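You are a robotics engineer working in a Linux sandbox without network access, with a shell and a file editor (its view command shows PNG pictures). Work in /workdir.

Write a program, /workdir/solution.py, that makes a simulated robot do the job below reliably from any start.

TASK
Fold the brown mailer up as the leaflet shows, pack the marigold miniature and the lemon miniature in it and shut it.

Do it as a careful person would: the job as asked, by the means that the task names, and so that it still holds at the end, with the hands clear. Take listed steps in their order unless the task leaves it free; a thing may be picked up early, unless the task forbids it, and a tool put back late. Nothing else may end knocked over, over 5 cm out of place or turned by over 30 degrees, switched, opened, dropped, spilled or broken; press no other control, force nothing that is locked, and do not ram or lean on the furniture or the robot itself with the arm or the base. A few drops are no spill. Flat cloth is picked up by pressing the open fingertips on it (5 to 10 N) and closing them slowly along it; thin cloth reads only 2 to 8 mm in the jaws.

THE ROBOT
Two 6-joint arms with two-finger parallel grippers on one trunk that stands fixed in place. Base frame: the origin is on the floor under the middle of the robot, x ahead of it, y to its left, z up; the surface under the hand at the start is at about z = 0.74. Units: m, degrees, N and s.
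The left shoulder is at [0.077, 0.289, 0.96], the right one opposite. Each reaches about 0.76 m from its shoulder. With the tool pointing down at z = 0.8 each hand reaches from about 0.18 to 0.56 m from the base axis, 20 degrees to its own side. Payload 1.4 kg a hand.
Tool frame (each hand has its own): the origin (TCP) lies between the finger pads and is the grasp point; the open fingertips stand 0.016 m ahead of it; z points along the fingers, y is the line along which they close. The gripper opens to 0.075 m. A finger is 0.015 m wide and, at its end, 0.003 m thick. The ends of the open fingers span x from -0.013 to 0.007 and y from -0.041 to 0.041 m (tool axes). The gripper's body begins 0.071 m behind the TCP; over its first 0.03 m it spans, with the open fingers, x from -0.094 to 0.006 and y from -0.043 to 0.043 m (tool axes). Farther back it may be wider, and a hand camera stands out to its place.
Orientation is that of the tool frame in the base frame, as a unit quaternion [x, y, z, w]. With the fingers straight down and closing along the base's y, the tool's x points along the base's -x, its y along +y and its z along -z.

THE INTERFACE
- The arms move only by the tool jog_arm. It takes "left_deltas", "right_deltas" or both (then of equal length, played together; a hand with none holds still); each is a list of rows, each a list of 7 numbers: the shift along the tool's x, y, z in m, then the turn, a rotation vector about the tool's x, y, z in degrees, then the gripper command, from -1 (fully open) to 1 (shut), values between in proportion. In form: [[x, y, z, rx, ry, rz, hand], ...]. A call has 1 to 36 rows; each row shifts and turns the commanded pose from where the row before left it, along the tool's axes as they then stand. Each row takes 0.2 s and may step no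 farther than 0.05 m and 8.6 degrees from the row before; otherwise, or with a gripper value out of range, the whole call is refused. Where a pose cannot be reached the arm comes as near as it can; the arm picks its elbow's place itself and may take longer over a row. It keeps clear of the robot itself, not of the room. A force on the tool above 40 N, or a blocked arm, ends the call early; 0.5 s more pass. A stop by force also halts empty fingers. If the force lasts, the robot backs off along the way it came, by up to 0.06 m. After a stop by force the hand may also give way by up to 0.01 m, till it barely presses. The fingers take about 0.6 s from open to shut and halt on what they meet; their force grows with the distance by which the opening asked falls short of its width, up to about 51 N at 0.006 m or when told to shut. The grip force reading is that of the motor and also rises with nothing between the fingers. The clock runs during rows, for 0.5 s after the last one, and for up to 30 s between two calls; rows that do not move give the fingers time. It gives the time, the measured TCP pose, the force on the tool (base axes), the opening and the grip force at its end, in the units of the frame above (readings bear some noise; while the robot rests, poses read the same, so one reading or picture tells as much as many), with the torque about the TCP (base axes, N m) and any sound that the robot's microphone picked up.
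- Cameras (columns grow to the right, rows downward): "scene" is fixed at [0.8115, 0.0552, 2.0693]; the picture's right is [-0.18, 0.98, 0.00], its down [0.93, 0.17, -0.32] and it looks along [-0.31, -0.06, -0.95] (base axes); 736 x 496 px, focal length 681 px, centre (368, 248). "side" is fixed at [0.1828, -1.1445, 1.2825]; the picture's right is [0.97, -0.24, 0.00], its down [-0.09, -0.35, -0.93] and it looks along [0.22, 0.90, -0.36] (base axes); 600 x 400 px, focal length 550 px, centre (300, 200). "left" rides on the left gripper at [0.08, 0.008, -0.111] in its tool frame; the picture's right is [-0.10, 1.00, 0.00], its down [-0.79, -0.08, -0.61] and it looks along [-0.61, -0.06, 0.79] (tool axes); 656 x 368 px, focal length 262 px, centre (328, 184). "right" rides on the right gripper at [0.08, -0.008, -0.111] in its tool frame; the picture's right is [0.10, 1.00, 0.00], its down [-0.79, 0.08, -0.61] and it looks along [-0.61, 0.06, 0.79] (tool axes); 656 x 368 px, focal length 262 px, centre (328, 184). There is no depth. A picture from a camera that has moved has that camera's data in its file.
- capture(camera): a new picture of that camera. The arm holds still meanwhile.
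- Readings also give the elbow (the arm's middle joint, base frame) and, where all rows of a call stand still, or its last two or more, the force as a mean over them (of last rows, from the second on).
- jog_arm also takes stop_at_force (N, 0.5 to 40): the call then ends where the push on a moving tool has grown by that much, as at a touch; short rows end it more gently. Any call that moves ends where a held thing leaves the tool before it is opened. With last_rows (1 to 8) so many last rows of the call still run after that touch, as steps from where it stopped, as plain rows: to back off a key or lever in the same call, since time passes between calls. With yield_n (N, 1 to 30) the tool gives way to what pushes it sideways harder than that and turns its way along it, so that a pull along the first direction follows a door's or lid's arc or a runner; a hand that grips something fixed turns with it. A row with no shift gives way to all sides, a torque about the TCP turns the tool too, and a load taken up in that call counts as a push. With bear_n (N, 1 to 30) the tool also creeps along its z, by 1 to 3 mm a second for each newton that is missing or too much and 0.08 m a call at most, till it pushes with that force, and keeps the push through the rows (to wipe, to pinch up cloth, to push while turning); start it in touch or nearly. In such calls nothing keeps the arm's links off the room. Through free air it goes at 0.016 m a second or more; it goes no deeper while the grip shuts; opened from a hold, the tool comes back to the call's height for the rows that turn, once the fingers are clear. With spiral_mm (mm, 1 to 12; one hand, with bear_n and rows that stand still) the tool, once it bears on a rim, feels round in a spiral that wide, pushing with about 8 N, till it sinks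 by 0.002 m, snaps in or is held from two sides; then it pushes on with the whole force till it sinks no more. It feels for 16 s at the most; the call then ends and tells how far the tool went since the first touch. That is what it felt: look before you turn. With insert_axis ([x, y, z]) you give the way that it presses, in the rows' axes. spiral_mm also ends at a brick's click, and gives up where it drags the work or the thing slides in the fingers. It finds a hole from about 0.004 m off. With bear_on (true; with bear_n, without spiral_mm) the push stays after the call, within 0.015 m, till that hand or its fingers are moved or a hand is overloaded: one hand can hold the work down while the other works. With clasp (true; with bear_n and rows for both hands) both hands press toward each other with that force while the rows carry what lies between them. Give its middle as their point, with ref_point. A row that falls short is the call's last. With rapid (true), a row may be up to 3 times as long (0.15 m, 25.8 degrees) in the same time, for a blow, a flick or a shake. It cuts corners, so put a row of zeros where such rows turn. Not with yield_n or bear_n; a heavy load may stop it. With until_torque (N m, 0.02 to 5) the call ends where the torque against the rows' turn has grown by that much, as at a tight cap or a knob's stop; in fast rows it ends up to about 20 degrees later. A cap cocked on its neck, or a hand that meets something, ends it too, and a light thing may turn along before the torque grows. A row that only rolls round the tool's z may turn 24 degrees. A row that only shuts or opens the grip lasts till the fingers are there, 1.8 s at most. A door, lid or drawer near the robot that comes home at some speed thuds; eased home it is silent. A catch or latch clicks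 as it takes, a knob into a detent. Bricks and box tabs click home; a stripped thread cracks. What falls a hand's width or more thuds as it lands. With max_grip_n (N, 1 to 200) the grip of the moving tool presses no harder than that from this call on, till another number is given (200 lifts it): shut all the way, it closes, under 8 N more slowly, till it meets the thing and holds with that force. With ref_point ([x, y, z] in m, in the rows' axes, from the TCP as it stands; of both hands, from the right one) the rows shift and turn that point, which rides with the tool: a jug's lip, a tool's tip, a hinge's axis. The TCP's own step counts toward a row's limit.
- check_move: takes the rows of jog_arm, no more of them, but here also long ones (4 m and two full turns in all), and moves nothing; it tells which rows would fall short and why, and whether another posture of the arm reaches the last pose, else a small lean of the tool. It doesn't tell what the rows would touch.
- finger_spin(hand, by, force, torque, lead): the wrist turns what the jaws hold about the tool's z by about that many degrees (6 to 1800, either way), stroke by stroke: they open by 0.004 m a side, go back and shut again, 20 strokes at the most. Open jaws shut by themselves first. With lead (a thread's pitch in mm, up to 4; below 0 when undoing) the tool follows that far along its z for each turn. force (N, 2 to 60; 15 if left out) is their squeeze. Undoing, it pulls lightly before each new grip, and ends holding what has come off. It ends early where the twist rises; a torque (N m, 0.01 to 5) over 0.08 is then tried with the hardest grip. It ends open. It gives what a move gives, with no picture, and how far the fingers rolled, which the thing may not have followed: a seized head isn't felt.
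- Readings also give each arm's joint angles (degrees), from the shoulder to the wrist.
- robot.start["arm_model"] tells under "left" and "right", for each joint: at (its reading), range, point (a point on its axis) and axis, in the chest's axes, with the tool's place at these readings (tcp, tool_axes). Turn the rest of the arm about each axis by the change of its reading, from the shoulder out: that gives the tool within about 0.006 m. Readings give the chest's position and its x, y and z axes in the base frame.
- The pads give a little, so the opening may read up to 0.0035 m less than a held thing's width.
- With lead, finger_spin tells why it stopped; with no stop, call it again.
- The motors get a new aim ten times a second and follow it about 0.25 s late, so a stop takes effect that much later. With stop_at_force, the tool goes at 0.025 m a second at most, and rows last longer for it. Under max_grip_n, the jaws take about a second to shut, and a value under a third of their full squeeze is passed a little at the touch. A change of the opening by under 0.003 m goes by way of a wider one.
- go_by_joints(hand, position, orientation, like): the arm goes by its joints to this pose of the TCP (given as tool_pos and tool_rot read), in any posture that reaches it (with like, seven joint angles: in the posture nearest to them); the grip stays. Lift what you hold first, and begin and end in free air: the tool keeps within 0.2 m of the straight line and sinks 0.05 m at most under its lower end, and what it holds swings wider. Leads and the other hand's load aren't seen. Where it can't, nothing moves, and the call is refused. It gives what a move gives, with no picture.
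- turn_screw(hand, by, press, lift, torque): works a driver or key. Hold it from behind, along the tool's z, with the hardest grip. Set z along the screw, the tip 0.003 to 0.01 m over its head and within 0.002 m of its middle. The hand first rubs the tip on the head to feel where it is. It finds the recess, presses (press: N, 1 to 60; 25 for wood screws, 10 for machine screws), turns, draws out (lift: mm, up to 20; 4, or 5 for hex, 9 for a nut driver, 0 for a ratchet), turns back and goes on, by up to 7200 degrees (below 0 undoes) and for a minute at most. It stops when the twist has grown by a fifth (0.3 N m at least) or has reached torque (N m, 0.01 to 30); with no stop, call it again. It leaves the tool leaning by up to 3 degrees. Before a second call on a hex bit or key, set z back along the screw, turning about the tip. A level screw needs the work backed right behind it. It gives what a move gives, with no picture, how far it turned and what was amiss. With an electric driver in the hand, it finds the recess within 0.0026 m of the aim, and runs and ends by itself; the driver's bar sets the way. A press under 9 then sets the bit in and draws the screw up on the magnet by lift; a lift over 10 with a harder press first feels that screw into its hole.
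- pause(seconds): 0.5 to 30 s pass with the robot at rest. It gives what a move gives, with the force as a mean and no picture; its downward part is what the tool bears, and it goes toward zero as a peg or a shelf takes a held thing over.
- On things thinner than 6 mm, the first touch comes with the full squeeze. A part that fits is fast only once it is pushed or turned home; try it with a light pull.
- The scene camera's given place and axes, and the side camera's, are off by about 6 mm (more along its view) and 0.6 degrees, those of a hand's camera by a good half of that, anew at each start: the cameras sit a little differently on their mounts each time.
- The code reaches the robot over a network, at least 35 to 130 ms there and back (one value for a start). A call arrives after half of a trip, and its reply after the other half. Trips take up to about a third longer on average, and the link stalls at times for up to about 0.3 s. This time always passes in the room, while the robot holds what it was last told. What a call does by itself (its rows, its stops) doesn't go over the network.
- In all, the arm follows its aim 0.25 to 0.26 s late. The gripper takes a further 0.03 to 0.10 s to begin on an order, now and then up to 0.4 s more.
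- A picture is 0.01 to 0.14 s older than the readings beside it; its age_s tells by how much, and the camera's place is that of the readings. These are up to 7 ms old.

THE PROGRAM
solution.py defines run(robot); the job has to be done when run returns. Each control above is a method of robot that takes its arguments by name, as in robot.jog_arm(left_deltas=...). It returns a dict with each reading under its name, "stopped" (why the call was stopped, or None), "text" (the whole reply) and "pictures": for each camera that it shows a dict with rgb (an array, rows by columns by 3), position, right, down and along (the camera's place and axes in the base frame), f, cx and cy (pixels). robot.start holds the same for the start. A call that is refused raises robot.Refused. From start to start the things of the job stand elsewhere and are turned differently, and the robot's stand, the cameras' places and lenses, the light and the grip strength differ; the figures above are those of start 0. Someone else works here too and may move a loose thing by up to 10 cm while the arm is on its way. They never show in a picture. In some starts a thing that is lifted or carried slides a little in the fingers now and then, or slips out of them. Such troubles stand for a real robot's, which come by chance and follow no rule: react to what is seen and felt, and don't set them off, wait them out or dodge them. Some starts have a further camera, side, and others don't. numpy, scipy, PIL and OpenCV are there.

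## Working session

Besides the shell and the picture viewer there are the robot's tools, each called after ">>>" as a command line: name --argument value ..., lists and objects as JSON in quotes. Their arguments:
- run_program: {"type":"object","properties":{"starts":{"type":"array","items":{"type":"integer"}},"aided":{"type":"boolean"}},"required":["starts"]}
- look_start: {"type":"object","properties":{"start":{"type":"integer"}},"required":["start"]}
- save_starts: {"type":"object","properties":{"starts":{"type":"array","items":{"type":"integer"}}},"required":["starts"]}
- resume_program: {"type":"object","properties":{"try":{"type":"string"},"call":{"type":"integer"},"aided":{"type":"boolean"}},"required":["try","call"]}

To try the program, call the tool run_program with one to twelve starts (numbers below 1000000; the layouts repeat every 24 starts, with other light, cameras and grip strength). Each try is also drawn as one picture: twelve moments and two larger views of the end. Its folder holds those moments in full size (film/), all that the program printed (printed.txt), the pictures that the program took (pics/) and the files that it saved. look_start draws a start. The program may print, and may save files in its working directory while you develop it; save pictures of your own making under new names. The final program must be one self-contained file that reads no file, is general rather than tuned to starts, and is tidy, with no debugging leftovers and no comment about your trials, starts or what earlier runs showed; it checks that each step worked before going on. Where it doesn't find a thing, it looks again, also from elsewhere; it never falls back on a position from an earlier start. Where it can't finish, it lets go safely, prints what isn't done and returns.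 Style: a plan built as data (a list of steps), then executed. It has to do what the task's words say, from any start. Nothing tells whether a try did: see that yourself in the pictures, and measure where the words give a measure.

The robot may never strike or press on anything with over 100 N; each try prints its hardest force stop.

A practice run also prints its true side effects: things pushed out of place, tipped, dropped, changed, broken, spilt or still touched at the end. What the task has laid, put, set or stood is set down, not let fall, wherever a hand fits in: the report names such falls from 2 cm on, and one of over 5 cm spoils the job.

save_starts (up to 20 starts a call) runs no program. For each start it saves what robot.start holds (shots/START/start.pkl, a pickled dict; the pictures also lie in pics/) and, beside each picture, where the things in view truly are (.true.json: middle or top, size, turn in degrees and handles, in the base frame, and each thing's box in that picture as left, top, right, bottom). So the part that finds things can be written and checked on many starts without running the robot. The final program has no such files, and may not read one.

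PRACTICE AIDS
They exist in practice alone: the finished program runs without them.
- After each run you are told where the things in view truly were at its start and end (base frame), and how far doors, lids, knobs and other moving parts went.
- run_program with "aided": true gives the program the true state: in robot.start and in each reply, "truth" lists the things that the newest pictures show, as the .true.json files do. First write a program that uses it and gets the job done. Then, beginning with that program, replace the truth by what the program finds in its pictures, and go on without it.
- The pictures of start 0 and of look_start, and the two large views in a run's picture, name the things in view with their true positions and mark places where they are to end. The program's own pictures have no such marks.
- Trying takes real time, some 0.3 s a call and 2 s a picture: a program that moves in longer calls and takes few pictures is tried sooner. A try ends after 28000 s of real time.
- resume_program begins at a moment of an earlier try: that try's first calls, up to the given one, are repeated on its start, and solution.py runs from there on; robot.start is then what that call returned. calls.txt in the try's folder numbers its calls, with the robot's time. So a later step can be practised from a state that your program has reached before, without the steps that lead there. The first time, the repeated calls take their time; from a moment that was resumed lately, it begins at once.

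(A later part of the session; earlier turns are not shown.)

```bash
cd /workdir; cat dev/mot.py
```

```text
from lib import *
import lib
cs=lambda d:(np.cos(np.radians(d)),np.sin(np.radians(d)))
def att(lu,lv,head):
    t=np.hypot(lu,lv); R=frame([0,0,-1],[*cs(head),0])
    return rot([-lv,lu,0],t)@R if t else R
OTHER={'left':'right','right':'left'}
def w(u,v,z,o=(0,0,-90),op=0,y=0,f=None): return (u,v,z,*o,op,y,f)
class M:
    "motions in the box frame; u and lean are given for the right hand and mirrored for the left"
    trim={h:np.zeros(3) for h in HANDS}
    def __init__(s,b,fake=None): s.b=b; s.fake=fake; s.cam=None; s.look(); s.last={}
    def look(s): s.c,s.B=s.b.box(); s.c[2]=0.74
    def W(s,h,u,v,z,lu=0,lv=0,head=-90,op=0,y=0,f=None):
        k=-SG[h]; R=s.B@att(k*lu,lv,head if k>0 else 180-head); tip=s.c+s.B@A([k*u,v,z])/1000; p=tip-R@A([0,k*y,16])/1000
        if f is not None: p,R=pushing(h,tip,p,R,s.B@(A(f)*[k,1,1]))
        return p+s.trim[h],R,1-2*op/75
    def mv(s,h,*w,step=0.02,ang=7,**kw): s.last[h]=w[-1]; return s.b.move(h,*[s.W(h,*x) for x in w],step=step,ang=ang,**kw)
    def mv2(s,l,r,step=0.02,**kw): s.last={'left':l[-1],'right':r[-1]}; return s.b.both([s.W('left',*x) for x in l],[s.W('right',*x) for x in r],step=step,**kw)
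    def settle(s,*hs):
        for h in hs:
            tip=lambda p,R:p+R@[0,0,0.016]
            s.trim[h]=tip(*s.b.cmd[h])-tip(*s.b.pose(h))
    def tip(s,h):
        p,R=s.b.pose(h); return 1000*s.B.T@(p+R@[0,0,0.016]-s.c)*[-SG[h],1,1]
    def hold(s,h,u,v,o,force,z=1.5):
        s.feel(h,u,v,o,z0=z); t=s.tip(h); s.mv(h,w(*t,o,f=(0,0,-force)),step=0.006)
    def lift(s,h,u,v,o,z=1.5):
        s.mv(h,w(u,v,z,o),w(u,v,z+20,o),step=0.008)
    def feel(s,h,u,v,o,force=4.5,z0=0):
        b=s.b; z=z0+3; s.mv(h,w(u,v,z0+12,o)); s.settle(h)
        for i in range(9):
            s.mv(h,w(u,v,z,o))
            if b.F(h)[2]>force: break
            z-=2
        return z
    def log(s,tag,*hs):
        b=s.b; a=b.ang(); c,B=b.box(); d=1000*s.B.T@(c-s.c)
        o=f"[{b.n} {b.r['time']:.0f}s] {tag}: "+' '.join(f'{k}={v:.0f}' for k,v in sorted(a.items()) if abs(v)>1.5)+' | box %.0f %.0f %.0f t%.0f'%(d[0],d[1],rv(s.B.T@B)[2],b.thing('brown mailer')['tilt'])
        for h in hs: o+=' %s%s F%s'%(h[0],s.tip(h).round().astype(int),(s.B.T@b.F(h)*[-SG[h],1,1]).round().astype(int))
        if not s.fake and s.cam: b.snap(s.cam); o+=' #'
        if s.fake: o+='  '+s.fake.report(); s.fake.shot(tag)
        lib.P(o)
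def arc(v0,r,th,sg=-1): return v0+sg*r*cs(th)[0],r*cs(th)[1]
L_,R_=HANDS
def roles(m): return (L_,R_) if m.B[1,1]>0 else (R_,L_)
HB=(0,-32,(0,-48,180))
def C0(m,N=3,top=36):
    h,k=roles(m); O=(0,-10,0); R=207.5
    W={h:[w(0,276,80,O),w(0,276,30,O)],k:[w(0,-110,110,HB[2]),w(0,-45,45,HB[2])]}; m.mv2(W[L_],W[R_],step=0.04)
    m.hold(k,*HB,14); m.log('hold base',k); m.look()
    z0=m.feel(h,0,276,O); P('z0',z0)
    def pt(t,l,dz=0,n=N): c,s=cs(t); return w(0,53.5+R*c+3,R*s+z0+dz,(R*s/12,l,0),f=(0,-n*c,-n*s))
    m.mv(h,w(0,264,z0,O),pt(0,-10),step=0.005); m.log('edge',h)
    m.mv(h,pt(3.5,-10),step=0.003); m.log('lift',h)
    m.mv(h,pt(10,-10,2),pt(20,-10,3),step=0.006); m.log('20',h)
    m.mv(h,pt(top,-10,3),step=0.008); m.log('top',h)
    m.mv(h,pt(top-12,-10,3,1),pt(top-18,-5,3,-6),w(0,300,70,(0,20,0)),step=0.012); m.log('off',h)
def scoop(m,h):
    O=(6,36,0); m.mv(h,w(0,285,45,O)); m.mv(h,w(0,282,16,O),step=0.008); m.settle(h); m.mv(h,w(0,272,5,O),w(0,240,5,O),step=0.008); m.log('scoop',h)
def F0(m,N=12,u=25):
    k,h=roles(m); O=(0,10,180); H=(-u,10,(0,25,0)); R=53.2
    W={h:[w(u,-150,90,O),w(u,-121,30,O)],k:[w(-u,50,110,H[2]),w(*H[:2],35,H[2])]}; m.mv2(W[L_],W[R_],step=0.04)
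    m.hold(k,*H,24); m.log('hold base',k); m.look()
    z0=m.feel(h,u,-121,O); P('z0',z0)
    def pt(t,n): c,s=cs(t); return w(u,-53.5-R*c-3,R*s+z0,O,f=(0,n*c+2*s,-n*s+2*c*(t>0)))
    m.mv(h,w(u,-110,z0,O),pt(0,N),step=0.005); m.log('edge',h)
    m.mv(h,pt(14,N),step=0.003); m.log('lift',h)
    m.mv(h,pt(30,N),step=0.004); m.log('30',h)
    m.mv(h,pt(45,N),step=0.004); m.log('45',h)
    m.mv(h,pt(65,N*0.8),step=0.004); m.log('65',h)
    m.mv(h,w(u,-85,50,O),w(u,-125,70,(0,-10,180))); m.lift(k,*H); m.mv(k,w(0,120,90,(0,10,0))); m.log('off',h); m.look()
def C1(m,N=4,top=56):
    h,k=roles(m); O=(0,-10,0); R=207.5
    m.mv(h,w(0,280,40,O)); z0=m.feel(h,0,276,O)
    m.mv(h,w(0,262,z0,O),w(0,262,z0,O,f=(0,-13,0)),step=0.006); m.log('seat',h); dv=m.tip(h)[1]+6-261
    def pt(t,dz=0,n=N): c,s=cs(t); return w(0,53.5+R*c+dv,R*s+z0+dz,(R*s/12,-10,0),f=(0,-n*c,-n*s))
    m.mv(h,pt(0)); m.log('eased',h)
    m.mv(h,pt(0.8),pt(1.6),pt(2.6),pt(4),pt(6,1),pt(10,2),pt(20,2),pt(32,0,N*0.9),pt(44,-4,N*0.8),pt(top,-8,N*0.7),step=0.012); m.log('top',h)
    m.mv(h,pt(top-15,-4,1),pt(top-25,0,-6),w(0,285,100,(5,10,0)),step=0.015); m.log('off',h); a=m.b.ang()
    return a['B']*207+a['L']*153>1500
def F1(m,wait=0.5,test=False):
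    k,h=roles(m); u=20; H=(-15,25,(0,32,0)); o=lambda l:(0,-l,180)
    W={h:[w(u,-150,90,o(15)),w(u,-125,40,o(20))],k:[w(-15,70,110,H[2]),w(*H[:2],35,H[2])]}; m.mv2(W[L_],W[R_],step=0.04)
    m.hold(k,*H,18); m.log('hold base',k); m.look()
    m.mv(h,w(u,-122,16,o(25)),step=0.008); m.settle(h)
    def pt(t,r,l,f=0): c,s=cs(t); return w(u,-53.5-r*c-3*s,r*s+3*max(0,-c),o(l),f=(0,f*s,f*c))
    m.mv(h,w(u,-112,10,o(25)),w(u,-100,11,o(25)),pt(35,40,28,3),pt(60,38,30,4),pt(90,38,30,5),step=0.008); m.log('90',h)
    m.mv(h,pt(115,38,25,5),pt(140,38,18,5),step=0.008); m.log('140',h)
    m.mv(h,pt(160,38,12,5),step=0.006); m.log('160',h)
    m.mv(h,pt(178,38,8,10),step=0.004); m.log('178',h)
    m.b.take(m.b.robot.pause(seconds=wait)); m.log('waited',h)
    m.mv(h,pt(160,40,12),pt(130,42,20),pt(100,42,28),pt(60,50,28),pt(60,90,20)); m.log('up',h)
    if test:
        m.b.take(m.b.robot.pause(seconds=10)); m.log('later',h)
        m.mv(h,w(u,-30,80,o(0)),w(u,-35,35,o(0)),w(u,-72,35,o(0)),step=0.01); m.log('pushed out',h)
        m.mv(h,w(u,-40,36,o(0))); m.log('released',h)
        m.mv(h,w(u,-72,35,o(0)),w(u,-88,22,o(0)),step=0.01); m.log('pushed out',h)
        m.mv(h,w(u,-72,35,o(0)),w(u,-40,36,o(0))); m.log('released',h)
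        m.mv(h,w(u,-72,35,o(0)),w(u,-88,22,o(0)),w(u,-94,5,o(0)),step=0.008); m.log('pushed out',h)
        m.mv(h,w(u,-88,22,o(0)),w(u,-72,35,o(0)),w(u,-40,36,o(0))); m.log('released',h)
def T0(m,N=16,u=0):
    h,k=roles(m); O=(0,-10,0); H=(0,150,(0,-40,180)); R=48.9
    W={h:[w(u,290,90,O),w(u,276,30,O)],k:[w(0,30,110,H[2]),w(*H[:2],35,H[2])]}; m.mv2(W[L_],W[R_],step=0.04)
    m.hold(k,*H,24); m.log('hold lid',k); m.look()
    z0=m.feel(h,u,276,O); P('z0',z0)
    def pt(t,n): c,s=cs(t); return w(u,212.1+R*c+3,R*s+z0,O,f=(0,-n*c-2*s,-n*s+2*c*(t>0)))
    m.mv(h,w(u,264,z0,O),pt(0,N),step=0.005); m.log('edge',h)
    m.mv(h,pt(14,N),step=0.003); m.log('lift',h)
    m.mv(h,pt(30,N),step=0.004); m.log('30',h)
    m.mv(h,pt(45,N),step=0.004); m.log('45',h)
    m.mv(h,pt(60,N*0.9),pt(72,N*0.8),step=0.004); m.log('72',h)
    m.mv(h,w(u,235,52,O),w(u,285,70,(0,10,0))); m.lift(k,*H); m.mv(k,w(0,60,70,HB[2]),w(0,-20,50,HB[2])); m.log('off',h)
    m.hold(k,*HB,14); m.log('hold base',k); m.look()
def C2(m):
    h,k=roles(m); H=HB; scoop(m,h)
    def pt(t,r,l,f=0): c,s=cs(t); return w(0,*arc(53.5,r,t,1),(r*s/12,l,0),f=(0,-f*s,f*c))
    m.mv(h,pt(15,186,38),pt(32,182,38),pt(50,178,38),pt(65,178,36),pt(80,180,30),pt(95,182,25),step=0.015); m.log('95',h)
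    m.mv(h,pt(110,184,20,1),pt(125,186,15,1),step=0.015); m.log('125',h)
    m.mv(h,pt(105,170,30),pt(85,140,42),pt(78,92,48)); m.log('regrip',h)
    m.mv(h,pt(100,92,40),pt(120,94,30,1),pt(138,96,20,2),step=0.015); m.log('138',h)
    m.mv(k,w(*H[:2],3,H[2]),w(0,-40,14,H[2]),w(0,-170,120,H[2])); m.log('holder out',h)
    m.mv(h,pt(155,97,16,2),step=0.012); m.log('155',h)
    m.mv(h,pt(170,98,14,3),step=0.005); m.log('170',h); m.b.take(m.b.robot.pause(seconds=WAIT[0])); m.log('waited',h)
    m.mv(h,pt(155,100,16),pt(135,110,20),pt(110,130,30),pt(85,160,36),pt(62,185,36),pt(58,230,30)); m.log('up'); m.look()
HS=(176,0,(34,-4,-45))
def A3(m,U=70,lu=56,lv=-14,hd=-95,v0=160):
    far=np.clip((m.c[0]-0.41)/0.08,0,1); lv-=14*far
    H=(55,-15,(42,-10,10)); O=(lu,lv,hd)
    m.mv2([w(90,30,150,H[2]),w(*H[:2],70,H[2])],[w(150,-60,150,(20,0,-45)),w(185,120,100,O),w(165,v0,30,O)],step=0.04); m.settle(R_)
    m.hold(L_,*H,16); m.log('hold base',L_); m.look()
    def pt(t,r,u,*o): return w(u,*arc(53.5,r,t,1),o)
    r=v0-53.5
    m.mv(R_,w(150,v0,12,O),w(U+15,v0,12,O)); m.log('under',R_)
    m.mv(R_,pt(15,r,U,*O),pt(30,r,U-5,*O)); m.log('30',R_)
    m.mv(R_,pt(45,r,U-10,lu,lv+4,hd),pt(65,r,U-15,lu-2,lv+10,hd),pt(90,100,55,50,lv+16,-90)); m.log('90',R_)
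    m.mv(R_,pt(65,r,55,lu-2,lv+10,hd),pt(35,r,50,lu,lv+4,hd)); m.log('wait',R_)
    m.lift(L_,*H); m.mv(L_,w(100,-10,40,H[2]),w(*HS[:2],30,HS[2]))
    m.hold(L_,*HS,18); m.log('hold flap',L_); m.look()
    m.mv(R_,pt(60,r,45,lu-2,lv+10,hd),pt(85,100,40,50,lv+16,-90),pt(105,95,35,42,8,-88)); m.log('105',R_)
    m.mv(R_,pt(122,88,30,32,8,-85),pt(140,82,30,24,8,-85)); m.log('140',R_)
    m.mv(R_,pt(150,78,30,18,5,-85),pt(165,76,30,15,0,-85),step=0.01); m.log('165',R_)
    m.mv(R_,pt(145,80,40,25,8,-85),pt(120,90,50,35,5,-85),pt(95,100,70,42,0,-85),pt(68,105,100,45,-5,-85),pt(68,105,190,45,-5,-85)); m.log('up'); m.look()
def A4(m,deep=9):
    u=15; O=(5,-10,0)
    m.mv(R_,w(190,0,120,(30,0,-45)),w(120,-110,90,(10,-5,-10)),w(u,-120,60,O),w(u,-120,25,O),step=0.04); m.settle(R_)
    m.mv(R_,w(u,-105,12,O),w(u,-74,24,O,f=(0,2,0)),w(u,-50,34,O,f=(0,4,0)),step=0.012); m.log('F90',R_)
    m.mv(R_,w(u,-30,33,O,f=(0,3,-2)),w(u,-19,23,O,f=(0,2,-4)),step=0.01); m.log('F145',R_)
    m.mv(R_,w(u,-15,deep,O,f=(0,1,-6)),step=0.005); m.log('F168',R_)
    m.mv(R_,w(u,-20,28,O),w(u,-45,42,O),w(u,-80,45,O),w(u,-85,80,O)); m.log('up')

def upright(h,p,head=-90,want=8):
    "least-leaning attitude that reaches p"
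    for lean in range(0,50,4):
        d=unit([0.06-p[0],SG[h]*0.3-p[1]]); R=rot([-d[1],d[0],0],lean)@frame([0,0,-1],[-1,0,0])
        if ik(h,p-R@[0,0,0.016],R)[1]>=want: return R
    return R
def tipw(h,p,R=None,g=1):
    p=A(p,float); R=upright(h,p) if R is None else R
    return p-R@[0,0,0.016],R,g
def S0(m,x0=0.41,y0=0.0,yaw0=-90,bear=5,its=5):
    b=m.b
    for it in range(its):
        m.look(); yaw=np.degrees(np.arctan2(m.B[1,0],m.B[0,0])); dy=(yaw0-yaw+180)%360-180; dc=A([x0,y0,0.74])-m.c
        P('S0',it,dc.round(4),round(dy,1))
        if np.linalg.norm(dc)<0.012 and abs(dy)<4: break
        turn=np.clip(dy*1.2+4*np.sign(dy)*(abs(dy)>2),-70,70); a0=-turn/2
        def pts(t,z): return {h:m.c+dc*t+Rz(a0+turn*t)@[0,SG[h]*0.085,0]+[0,0,z] for h in HANDS}
        Rs={h:[upright(h,pts(t,0)[h]) for t in(0,1)] for h in HANDS}
        def way(t,z,off={'left':0,'right':0}): return {h:tipw(h,pts(t,z)[h]+off[h],interp(m.c,Rs[h][0],m.c,Rs[h][1],t)[1]) for h in HANDS}
        def go(*ws,**kw): b.both([w['left'] for w in ws],[w['right'] for w in ws],**kw)
        go(way(0,0.06),way(0,0.015),step=0.04); z=0.002
        go(way(0,z)); go(*[way(0,z)]*6,bear_n=bear)
        p0={h:b.pose(h)[0]-b.cmd[h][0] for h in HANDS}
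        n=int(max(np.linalg.norm(pts(1,0)[h]-pts(0,0)[h]) for h in HANDS)/0.003)+1
        go(*[way(t,z) for t in np.arange(1,n+1)/n],bear_n=bear); m.log('dragged',*HANDS)
        off={h:np.zeros(3) for h in HANDS}; d={h:unit(pts(1,0)[h]-pts(0.95,0)[h]) for h in HANDS}
        for k in range(3):
            miss={h:(way(1,z)[h][0]+p0[h]+0.008*d[h]-b.pose(h)[0])*[1,1,0] for h in HANDS}
            if max(np.linalg.norm(x) for x in miss.values())<0.004: break
            o2={h:off[h]+miss[h] for h in HANDS}
            go(*[way(1,z,{h:off[h]+miss[h]*t for h in HANDS}) for t in np.arange(1,9)/8],bear_n=bear); off=o2; m.log('caught up',*HANDS)
        go(way(1,z,{h:(b.pose(h)[0]-way(1,z)[h][0]-0.008*d[h])*[1,1,0] for h in HANDS}),step=0.01); m.log('relaxed',*HANDS)
        b.both(*[[(b.cmd[h][0]+[0,0,0.05],)] for h in HANDS],step=0.01); m.log('up',*HANDS)
        for h in HANDS: resync(b,h,*way(1,0.06)[h][:2])
def park(m):
    m.b.both([([0.3,0.4,0.95],D,1)],[([0.3,-0.4,0.95],D,1)],step=0.045,ang=8)
WAIT=[0.5]
def creep(m,ang=122,waits=(0.5,4,15,30,90)):
    k,h=roles(m); u=20; H=(-15,25,(0,32,0)); o=lambda l:(0,-l,180)
    W={h:[w(u,-150,90,o(15)),w(u,-125,40,o(20))],k:[w(-15,70,110,H[2]),w(*H[:2],35,H[2])]}; m.mv2(W[L_],W[R_],step=0.04)
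    m.hold(k,*H,18); m.log('hold base',k); m.look()
    m.mv(h,w(u,-122,16,o(25)),step=0.008); m.settle(h)
    def pt(t,r,l,f=0): c,s=cs(t); return w(u,-53.5-r*c-3*s,r*s+3*max(0,-c),o(l),f=(0,f*s,f*c))
    m.mv(h,w(u,-112,10,o(25)),w(u,-100,11,o(25)),pt(35,40,28,3),pt(60,38,30,4),pt(90,38,30,5),step=0.008); m.log('90',h)
    for t in waits:
        m.mv(h,pt(90,38,30,5),pt(ang,38,24,5),step=0.008); m.log('in',h)
        while t>0: m.b.take(m.b.robot.pause(seconds=min(t,30))); t-=30; m.log('waited',h)
        m.mv(h,pt(90,40,28),pt(45,42,28)); m.log('up',h)

def wait(m,t): m.b.take(m.b.robot.pause(seconds=t))
HW=(0,92,(0,48,0))
def B1(m,N=8,top=44,u=-25):
    "lift base and front wall together by the front edge"
    k,h=roles(m); O=(0,10,180); R=160.2
    W={h:[w(u,-150,90,O),w(u,-121,30,O)],k:[w(0,150,110,HW[2]),w(*HW[:2],35,HW[2])]}; m.mv2(W[L_],W[R_],step=0.04)
    m.hold(k,*HW,16); m.log('hold wall',k); m.look()
    z0=m.feel(h,u,-121,O); P('z0',z0)
    def pt(t,n,l=10): c,s=cs(t); return w(u,53.5-R*c-3,R*s+z0,(0,l,180),f=(0,n*c+1.5*s,-n*s+1.5*c*(t>0)))
    m.mv(h,w(u,-110,z0,O),pt(0,N),step=0.005); m.log('edge',h)
    m.mv(h,pt(1,N),pt(2,N),pt(3.5,N),pt(6,N),pt(15,N),pt(27,N,6),pt(top,N*0.8,0),step=0.007); m.log('top',h); wait(m,3)
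    m.mv(h,pt(top-8,3,0),w(u,-125,100,(0,-5,180)),w(u,-140,70,(0,-15,180)),step=0.012); m.log('off',h)
def B2(m,top=122,u=-10):
    k,h=roles(m)
    def pt(t,r,l,f=0): c,s=cs(t); return w(u,53.5-r*c-3*s,r*s-3*c,(0,-l,180),f=(0,f*s,f*c))
    m.mv(h,w(u,-130,22,(0,-38,180)),w(u,-115,18,(0,-40,180))); m.settle(h)
    m.mv(h,w(u,-84,16,(0,-40,180)),pt(20,133,40,1),pt(40,130,40,1),pt(55,128,40,2),step=0.012); m.log('55',h)
    m.mv(h,pt(70,128,40,2),pt(85,128,40,2),pt(100,128,38,2),step=0.015); m.log('100',h)
    m.mv(h,pt(top-10,128,35,2),pt(top,128,32,2),step=0.012); m.log('top',h,k); wait(m,5)
    m.mv(h,pt(top-20,128,36),pt(top-40,128,40),pt(top-60,128,42),pt(top-70,120,46),step=0.02); m.log('off',h)

HL=(0,196,(0,40,0))
def B3(m,top=152,u=-10):
    k,h=roles(m); r=68
    def pt(t,r,l,f=0): c,s=cs(t); return w(u,53.5-r*c-3*s,r*s-3*c,(0,-l,180),f=(0,f*s,f*c))
    m.lift(k,*HW); m.mv(k,w(*HL[:2],22,HL[2])); m.hold(k,*HL,14); m.log('hold lid',k)
    m.mv(h,pt(50,r+10,50),pt(70,r,48,1),pt(90,r,44,2),pt(110,r,38,3),step=0.01); m.log('110',h)
    m.mv(h,pt(125,r,32,3),pt(140,r,26,4),step=0.008); m.log('140',h)
    m.mv(h,pt(top,r,22,6),step=0.004); m.log('top',h); wait(m,5)
    m.mv(h,pt(135,r,26),pt(120,r,32),pt(100,r,42),pt(75,r,48),pt(60,r+40,42),step=0.015); m.log('off',h)
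def B4(m,u=24,x0=0.41):
    h,k=roles(m)
    def pt(t,d,l,op=0,n=0,dz=0):
        "F hinge line at base angle t, fingertip d up the wall, which leans l toward the lid"
        c,s=cs(t); return w(u,53.5-107*c+d*cs(l)[1],107*s+d*cs(l)[0]+dz,(0,l,0),op,f=(0,n*c,-n*s))
    def on(r,l,op): c,s=cs(t0); return w(u,53.5-r*c,r*s,(0,l,0),op)
    m.lift(h,*HL); m.mv2(*[{h:[w(u,200,120,(0,30,0),0),w(u,130,195,(0,26,0),75)],k:[w(0,-100,130,(0,-30,180)),w(0,-220,150,(0,-10,180))]}[x] for x in HANDS],step=0.03)
    t0=m.b.thing('brown mailer')['tilt']
    m.mv(h,on(190,24,75)); m.settle(h); m.mv(h,on(160,20,75),on(128,14,75),step=0.012); m.log('around',h)
    m.mv(h,*[on(128,14,0)]*4); m.log('pinched',h)
    m.settle(h); d=m.tip(h)[2]-106
    m.mv(h,pt(85,d,12,n=4),pt(70,d,8,n=4),pt(55,d,6,n=3),step=0.01); m.log('55',h)
    m.mv(h,pt(40,d,4,n=2),pt(25,d,3),pt(10,d,3),pt(0,d,3,dz=3),step=0.012); m.log('down',h)
    turn(m,h,pt(0,d,3,dz=3),x0,0,-90)
    m.mv(h,pt(0,d,3,dz=1),*[pt(0,d,3,75,dz=1)]*3,w(u,-65,75,(0,0,0),75)); m.log('released',h); m.look()
def turn(m,h,wp,x,y,yaw):
    c0,B0=m.c,m.B; d=(yaw-rv(B0)[2]+180)%360-180; ws=[]
    for t in np.linspace(0,1,10)[1:]:
        m.c=c0+(A([x,y,0.74])-c0)*t; m.B=Rz(d*t)@B0; ws.append(m.W(h,*wp))
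    m.b.move(h,*ws,step=0.012,ang=5); m.log('turned',h)
def need(m,**k):
    a=m.b.ang()
    if any(a.get(n,v)<v for n,v in k.items()): P('NOT MET',k); raise Halt
def B5(m,top=158):
    "overfold the back wall: left hand on the left flap, right hand behind the lid"
    def pt(t,r,u,*o,f=0): c,s=cs(t); return w(u,53.5+r*c+3*s,r*s-3*c,o,f=(0,-f*s,f*c))
    m.mv2([w(230,-20,120,HS[2]),w(*HS[:2],35,HS[2])],[w(260,40,150,(30,0,-80)),w(215,125,70,(54,-6,-92))],step=0.04); m.settle(R_)
    m.hold(L_,*HS,18); m.log('hold flap',L_); m.look()
    m.mv(R_,pt(42,98,150,54,-6,-92),pt(42,98,62,54,-6,-92),step=0.015); m.log('behind',R_)
    m.mv(R_,pt(60,96,55,54,-2,-92,f=1),pt(85,92,45,50,6,-90,f=1),pt(105,88,35,42,10,-88,f=2),step=0.012); m.log('105',R_)
    m.mv(R_,pt(122,84,30,32,10,-85,f=2),pt(140,80,30,24,8,-85,f=3),step=0.012); m.log('140',R_)
    m.mv(R_,pt(top,78,30,18,5,-85,f=4),step=0.006); m.log('top',R_); wait(m,5)
    m.mv(R_,pt(140,80,30,24,8,-85),pt(120,86,40,35,8,-85),pt(95,92,60,46,4,-88),pt(65,98,75,52,-4,-90),pt(60,100,200,52,-4,-90),step=0.012); m.log('off'); m.look()

def F2(m,top=152):
    u=20; o=lambda l:(8,-l,0)
    def pt(t,r,l,f=0): c,s=cs(t); return w(u,-53.5-r*c-3*s,r*s+3*max(0,-c),o(l),f=(0,f*s,f*c))
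    m.mv(R_,w(220,0,130,(35,-5,-60)),w(120,-100,100,(15,-10,-15)),w(u,-115,60,o(12)),w(u,-112,24,o(14)),step=0.04); m.settle(R_)
    m.mv(R_,w(u,-92,22,o(14)),pt(60,38,14,3),pt(90,38,14,5),pt(115,38,14,5),pt(135,38,12,6),step=0.008); m.log('135',R_)
    m.mv(R_,pt(top,38,10,10),step=0.004); m.log('top',R_); wait(m,5)
    m.mv(R_,pt(135,38,12),pt(110,38,14),pt(85,40,14),pt(65,44,14),pt(65,85,10),step=0.012); m.log('off',R_); m.look()
EARS={'b':((-20,32,8,210),(10,32,8,210),(35,40,-8,225),(60,40,-24,225),(80,40,-32,225),(100,40,-32,225),(125,32,-32,212),(152,24,-32,200)),
 'f':((-20,0,-40,210),(10,8,-40,210),(35,16,-40,210),(60,24,-32,210),(80,32,-24,210),(100,32,-16,210),(125,32,-8,210),(152,32,0,210))}
EAR={1:'b',-1:'f'}; ER=[30,34]; EZ=[7]
def ear(m,h,sv):
    "sv=1: back ear, -1: front ear"
    def pt(a,lu,lv,hd,f=0,dz=0,out=0):
        c,s=cs(a); n=A([s,sv*c,0]); K=A([[x,y,0] for x in(-7,6) for y in(-3,3)])@att(lu,lv,hd).T; d=0.75-(K@n).min(); r=np.interp(a,(55,152),ER)+out
        return w(*(A([88.3,sv*53.5,EZ[0]+dz-K[:,2].min()])+r*A([c,-sv*s,0])+d*n),(lu,lv,hd),f=-f*n)
    E=EARS[EAR[sv]]; arc=[pt(*e,2*(e[0]>0)) for e in E]; O=E[0][1:]
    if sv>0: m.mv(h,w(190,30,70,O),w(175,80,40,O),w(160,84,14,O),step=0.025); m.settle(h); m.mv(h,w(122,84,12,O),step=0.012)
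    else: m.mv(h,w(175,-30,60,(20,-25,212)),w(165,-70,50,O),w(125,-86,35,O),w(118,-82,14,O),step=0.025); m.settle(h)
    m.mv(h,*arc[:4],step=0.007); m.log('60',h)
    m.mv(h,*arc[4:6],step=0.007,ang=4); m.log('100',h)
    m.mv(h,*arc[6:],step=0.005); m.log('top',h); wait(m,4)
    m.mv(h,pt(*E[6]),pt(*E[5]),pt(*E[4]),step=0.008); m.mv(h,w(150,10 if sv>0 else -25,35,E[4][1:])); m.log('off',h)
def E1(m,h=R_):
    m.mv(h,w(170,-50,100,(25,-8,-60)),w(195,-10,90,(38,-4,-100)),step=0.04)
    ear(m,h,1); ear(m,h,-1)
def swap(m,h):
    "h takes over holding the flap on its side"
    k=OTHER[h]; m.mv(h,w(190,-10,70,(32,-4,-100)),w(*HS[:2],35,HS[2]),step=0.03); m.hold(h,*HS,18); m.lift(k,*HS); m.mv(k,w(190,-10,90,HS[2])); m.log('swapped',h); m.look()
def refold(m):
    u=20; o=lambda l:(8,-l,0)
    def pt(t,r,l,sg=1): c,s=cs(t); return w(u,-53.5-r*c-3*s*sg,r*s+3*max(0,-c),o(l))
    m.mv(R_,w(u,-30,80,o(0)),w(u,-35,36,o(0))); m.settle(R_)
    for t in(78,66,50):
        m.mv(R_,pt(90,36,0,-1),pt(t,36,0,-1),step=0.005); m.log('out',R_); m.mv(R_,w(u,-38,36,o(0)),step=0.008); m.log('released',R_)
    m.mv(R_,w(u,-38,80,o(0)),w(u,-105,80,o(10)),w(u,-105,30,o(14)))
    for t in(80,98,112):
        m.mv(R_,pt(55,38,14),pt(t,38,14),step=0.006); m.log('in',R_); wait(m,4); m.mv(R_,pt(45,38,14),step=0.008); m.log('released',R_)

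HI=(42,-9,(12,-28,-90))
def holdin(m,h):
    m.mv(h,w(170,-50,90,HI[2]),w(HI[0],-47,75,HI[2]),w(HI[0],-20,22,HI[2]),step=0.025); m.hold(h,*HI,18); m.log('hold inside',h); m.look()
def nudge(m,h):
    O=(48,-6,-88)
    m.mv(h,w(200,20,90,(40,-4,-100)),w(185,112,95,O),w(104,112,95,O),step=0.025); m.settle(h); m.mv(h,w(104,42,100,O),step=0.01); m.log('nudge',h); m.mv(h,w(104,75,100,O),w(190,75,95,O)); m.log('nudged',h)
def nudgeF(m,h):
    O=(32,-18,205)
    m.mv(h,w(170,-50,70,O),w(125,-90,50,O),w(72,-88,38,O),step=0.025); m.mv(h,w(72,-52,38,O),step=0.008); m.log('nudgeF',h); m.mv(h,w(72,-80,40,O),w(130,-85,60,O),w(190,-30,90,(30,-10,-100))); m.log('nudged',h)
def W1(m,h,N=8,v=0):
    "lift the side flap by its edge"
    R=111.7; O=(-10,0,-90)
    m.mv(h,w(230,v,80,(10,0,-90)),w(217,v,30,O),step=0.03); z0=m.feel(h,217,v,O); P('z0',z0)
    def pt(t,n,l=-10): c,s=cs(t); return w(90.8+R*c+3,v,R*s+z0,(l,0,-90),f=(-n*c-1.5*s,0,-n*s+1.5*c*(t>0)))
    m.mv(h,w(206,v,z0,O),pt(0,N),step=0.005); m.log('edge',h)
    m.mv(h,pt(1.5,N),pt(3,N),pt(5,N*0.9),pt(9,N*0.8),pt(20,N*0.7),pt(35,N*0.6,-5),pt(47,N*0.5,0),step=0.006); m.log('top',h); wait(m,3)
    m.mv(h,pt(42,2,0),w(215,v,80,(10,0,-90)),w(230,v,50,(25,0,-90)),step=0.012); m.log('off',h)
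def W2(m,h,v=-8):
    "raise the outer wall"
    def pt(t,r,l,lv,f=0): c,s=cs(t); return w(90.8+r*c+3*s,v,r*s-3*c,(l,lv,-90),f=(-f*s,0,f*c))
    m.mv(h,w(220,v,18,(40,0,-90))); m.settle(h)
    m.mv(h,w(176,v,13,(40,0,-90)),pt(25,78,40,0,1),pt(45,75,40,-5,1),pt(70,74,40,-12,2),pt(92,74,38,-18,3),step=0.01); m.log('upright',h); wait(m,3)
    m.mv(h,pt(65,76,42,-12),w(165,v,50,(48,-8,-90)),step=0.015); m.log('off',h)
def W3(m,h,v=-10,op=44):
    "roll the inner wall over the ears and squeeze it home"
    def at(u,z,l,lv=-26,op=op,f=0): return w(u,v,z,(l,lv,-90),op,y=-op/2,f=(-f,0,0))
    m.mv(h,at(175,36,50,-8)); m.settle(h)
    m.mv(h,at(128,33,50,-12),at(108,36,44,-20,f=2),at(94,38,34,f=3),step=0.008); m.log('in',h)
    m.mv(h,at(93,38,18,f=3),at(93,34,4,f=2),step=0.006,ang=3); m.log('over',h)
    m.mv(h,at(93,28,0,op=30),at(93,24,0,op=16),step=0.003); m.log('16',h)
    for i in range(2):
        m.mv(h,*[w(88,v,22,(0,-26,-90),0)]*4); m.log('shut %s'%m.b.r[h+'_opening'],h)
    O=(0,-26,-90); m.mv(h,*[w(88,v,22,O,30)]*3); m.log('open',h)
    m.mv(h,w(88,v-30,85,O,30),w(170,v-30,110,(20,-15,-90),30)); m.log('off',h)
def holdflap(m,h): m.mv(h,w(200,-20,100,HS[2]),w(*HS[:2],35,HS[2]),step=0.04); m.hold(h,*HS,18); m.log('hold flap',h); m.look()
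def unholdin(m,h):
    m.mv(h,w(HI[0],HI[1],3,HI[2]),w(HI[0],-20,22,HI[2]),w(HI[0],-47,80,HI[2]),w(170,-50,100,HI[2]),step=0.02)
```

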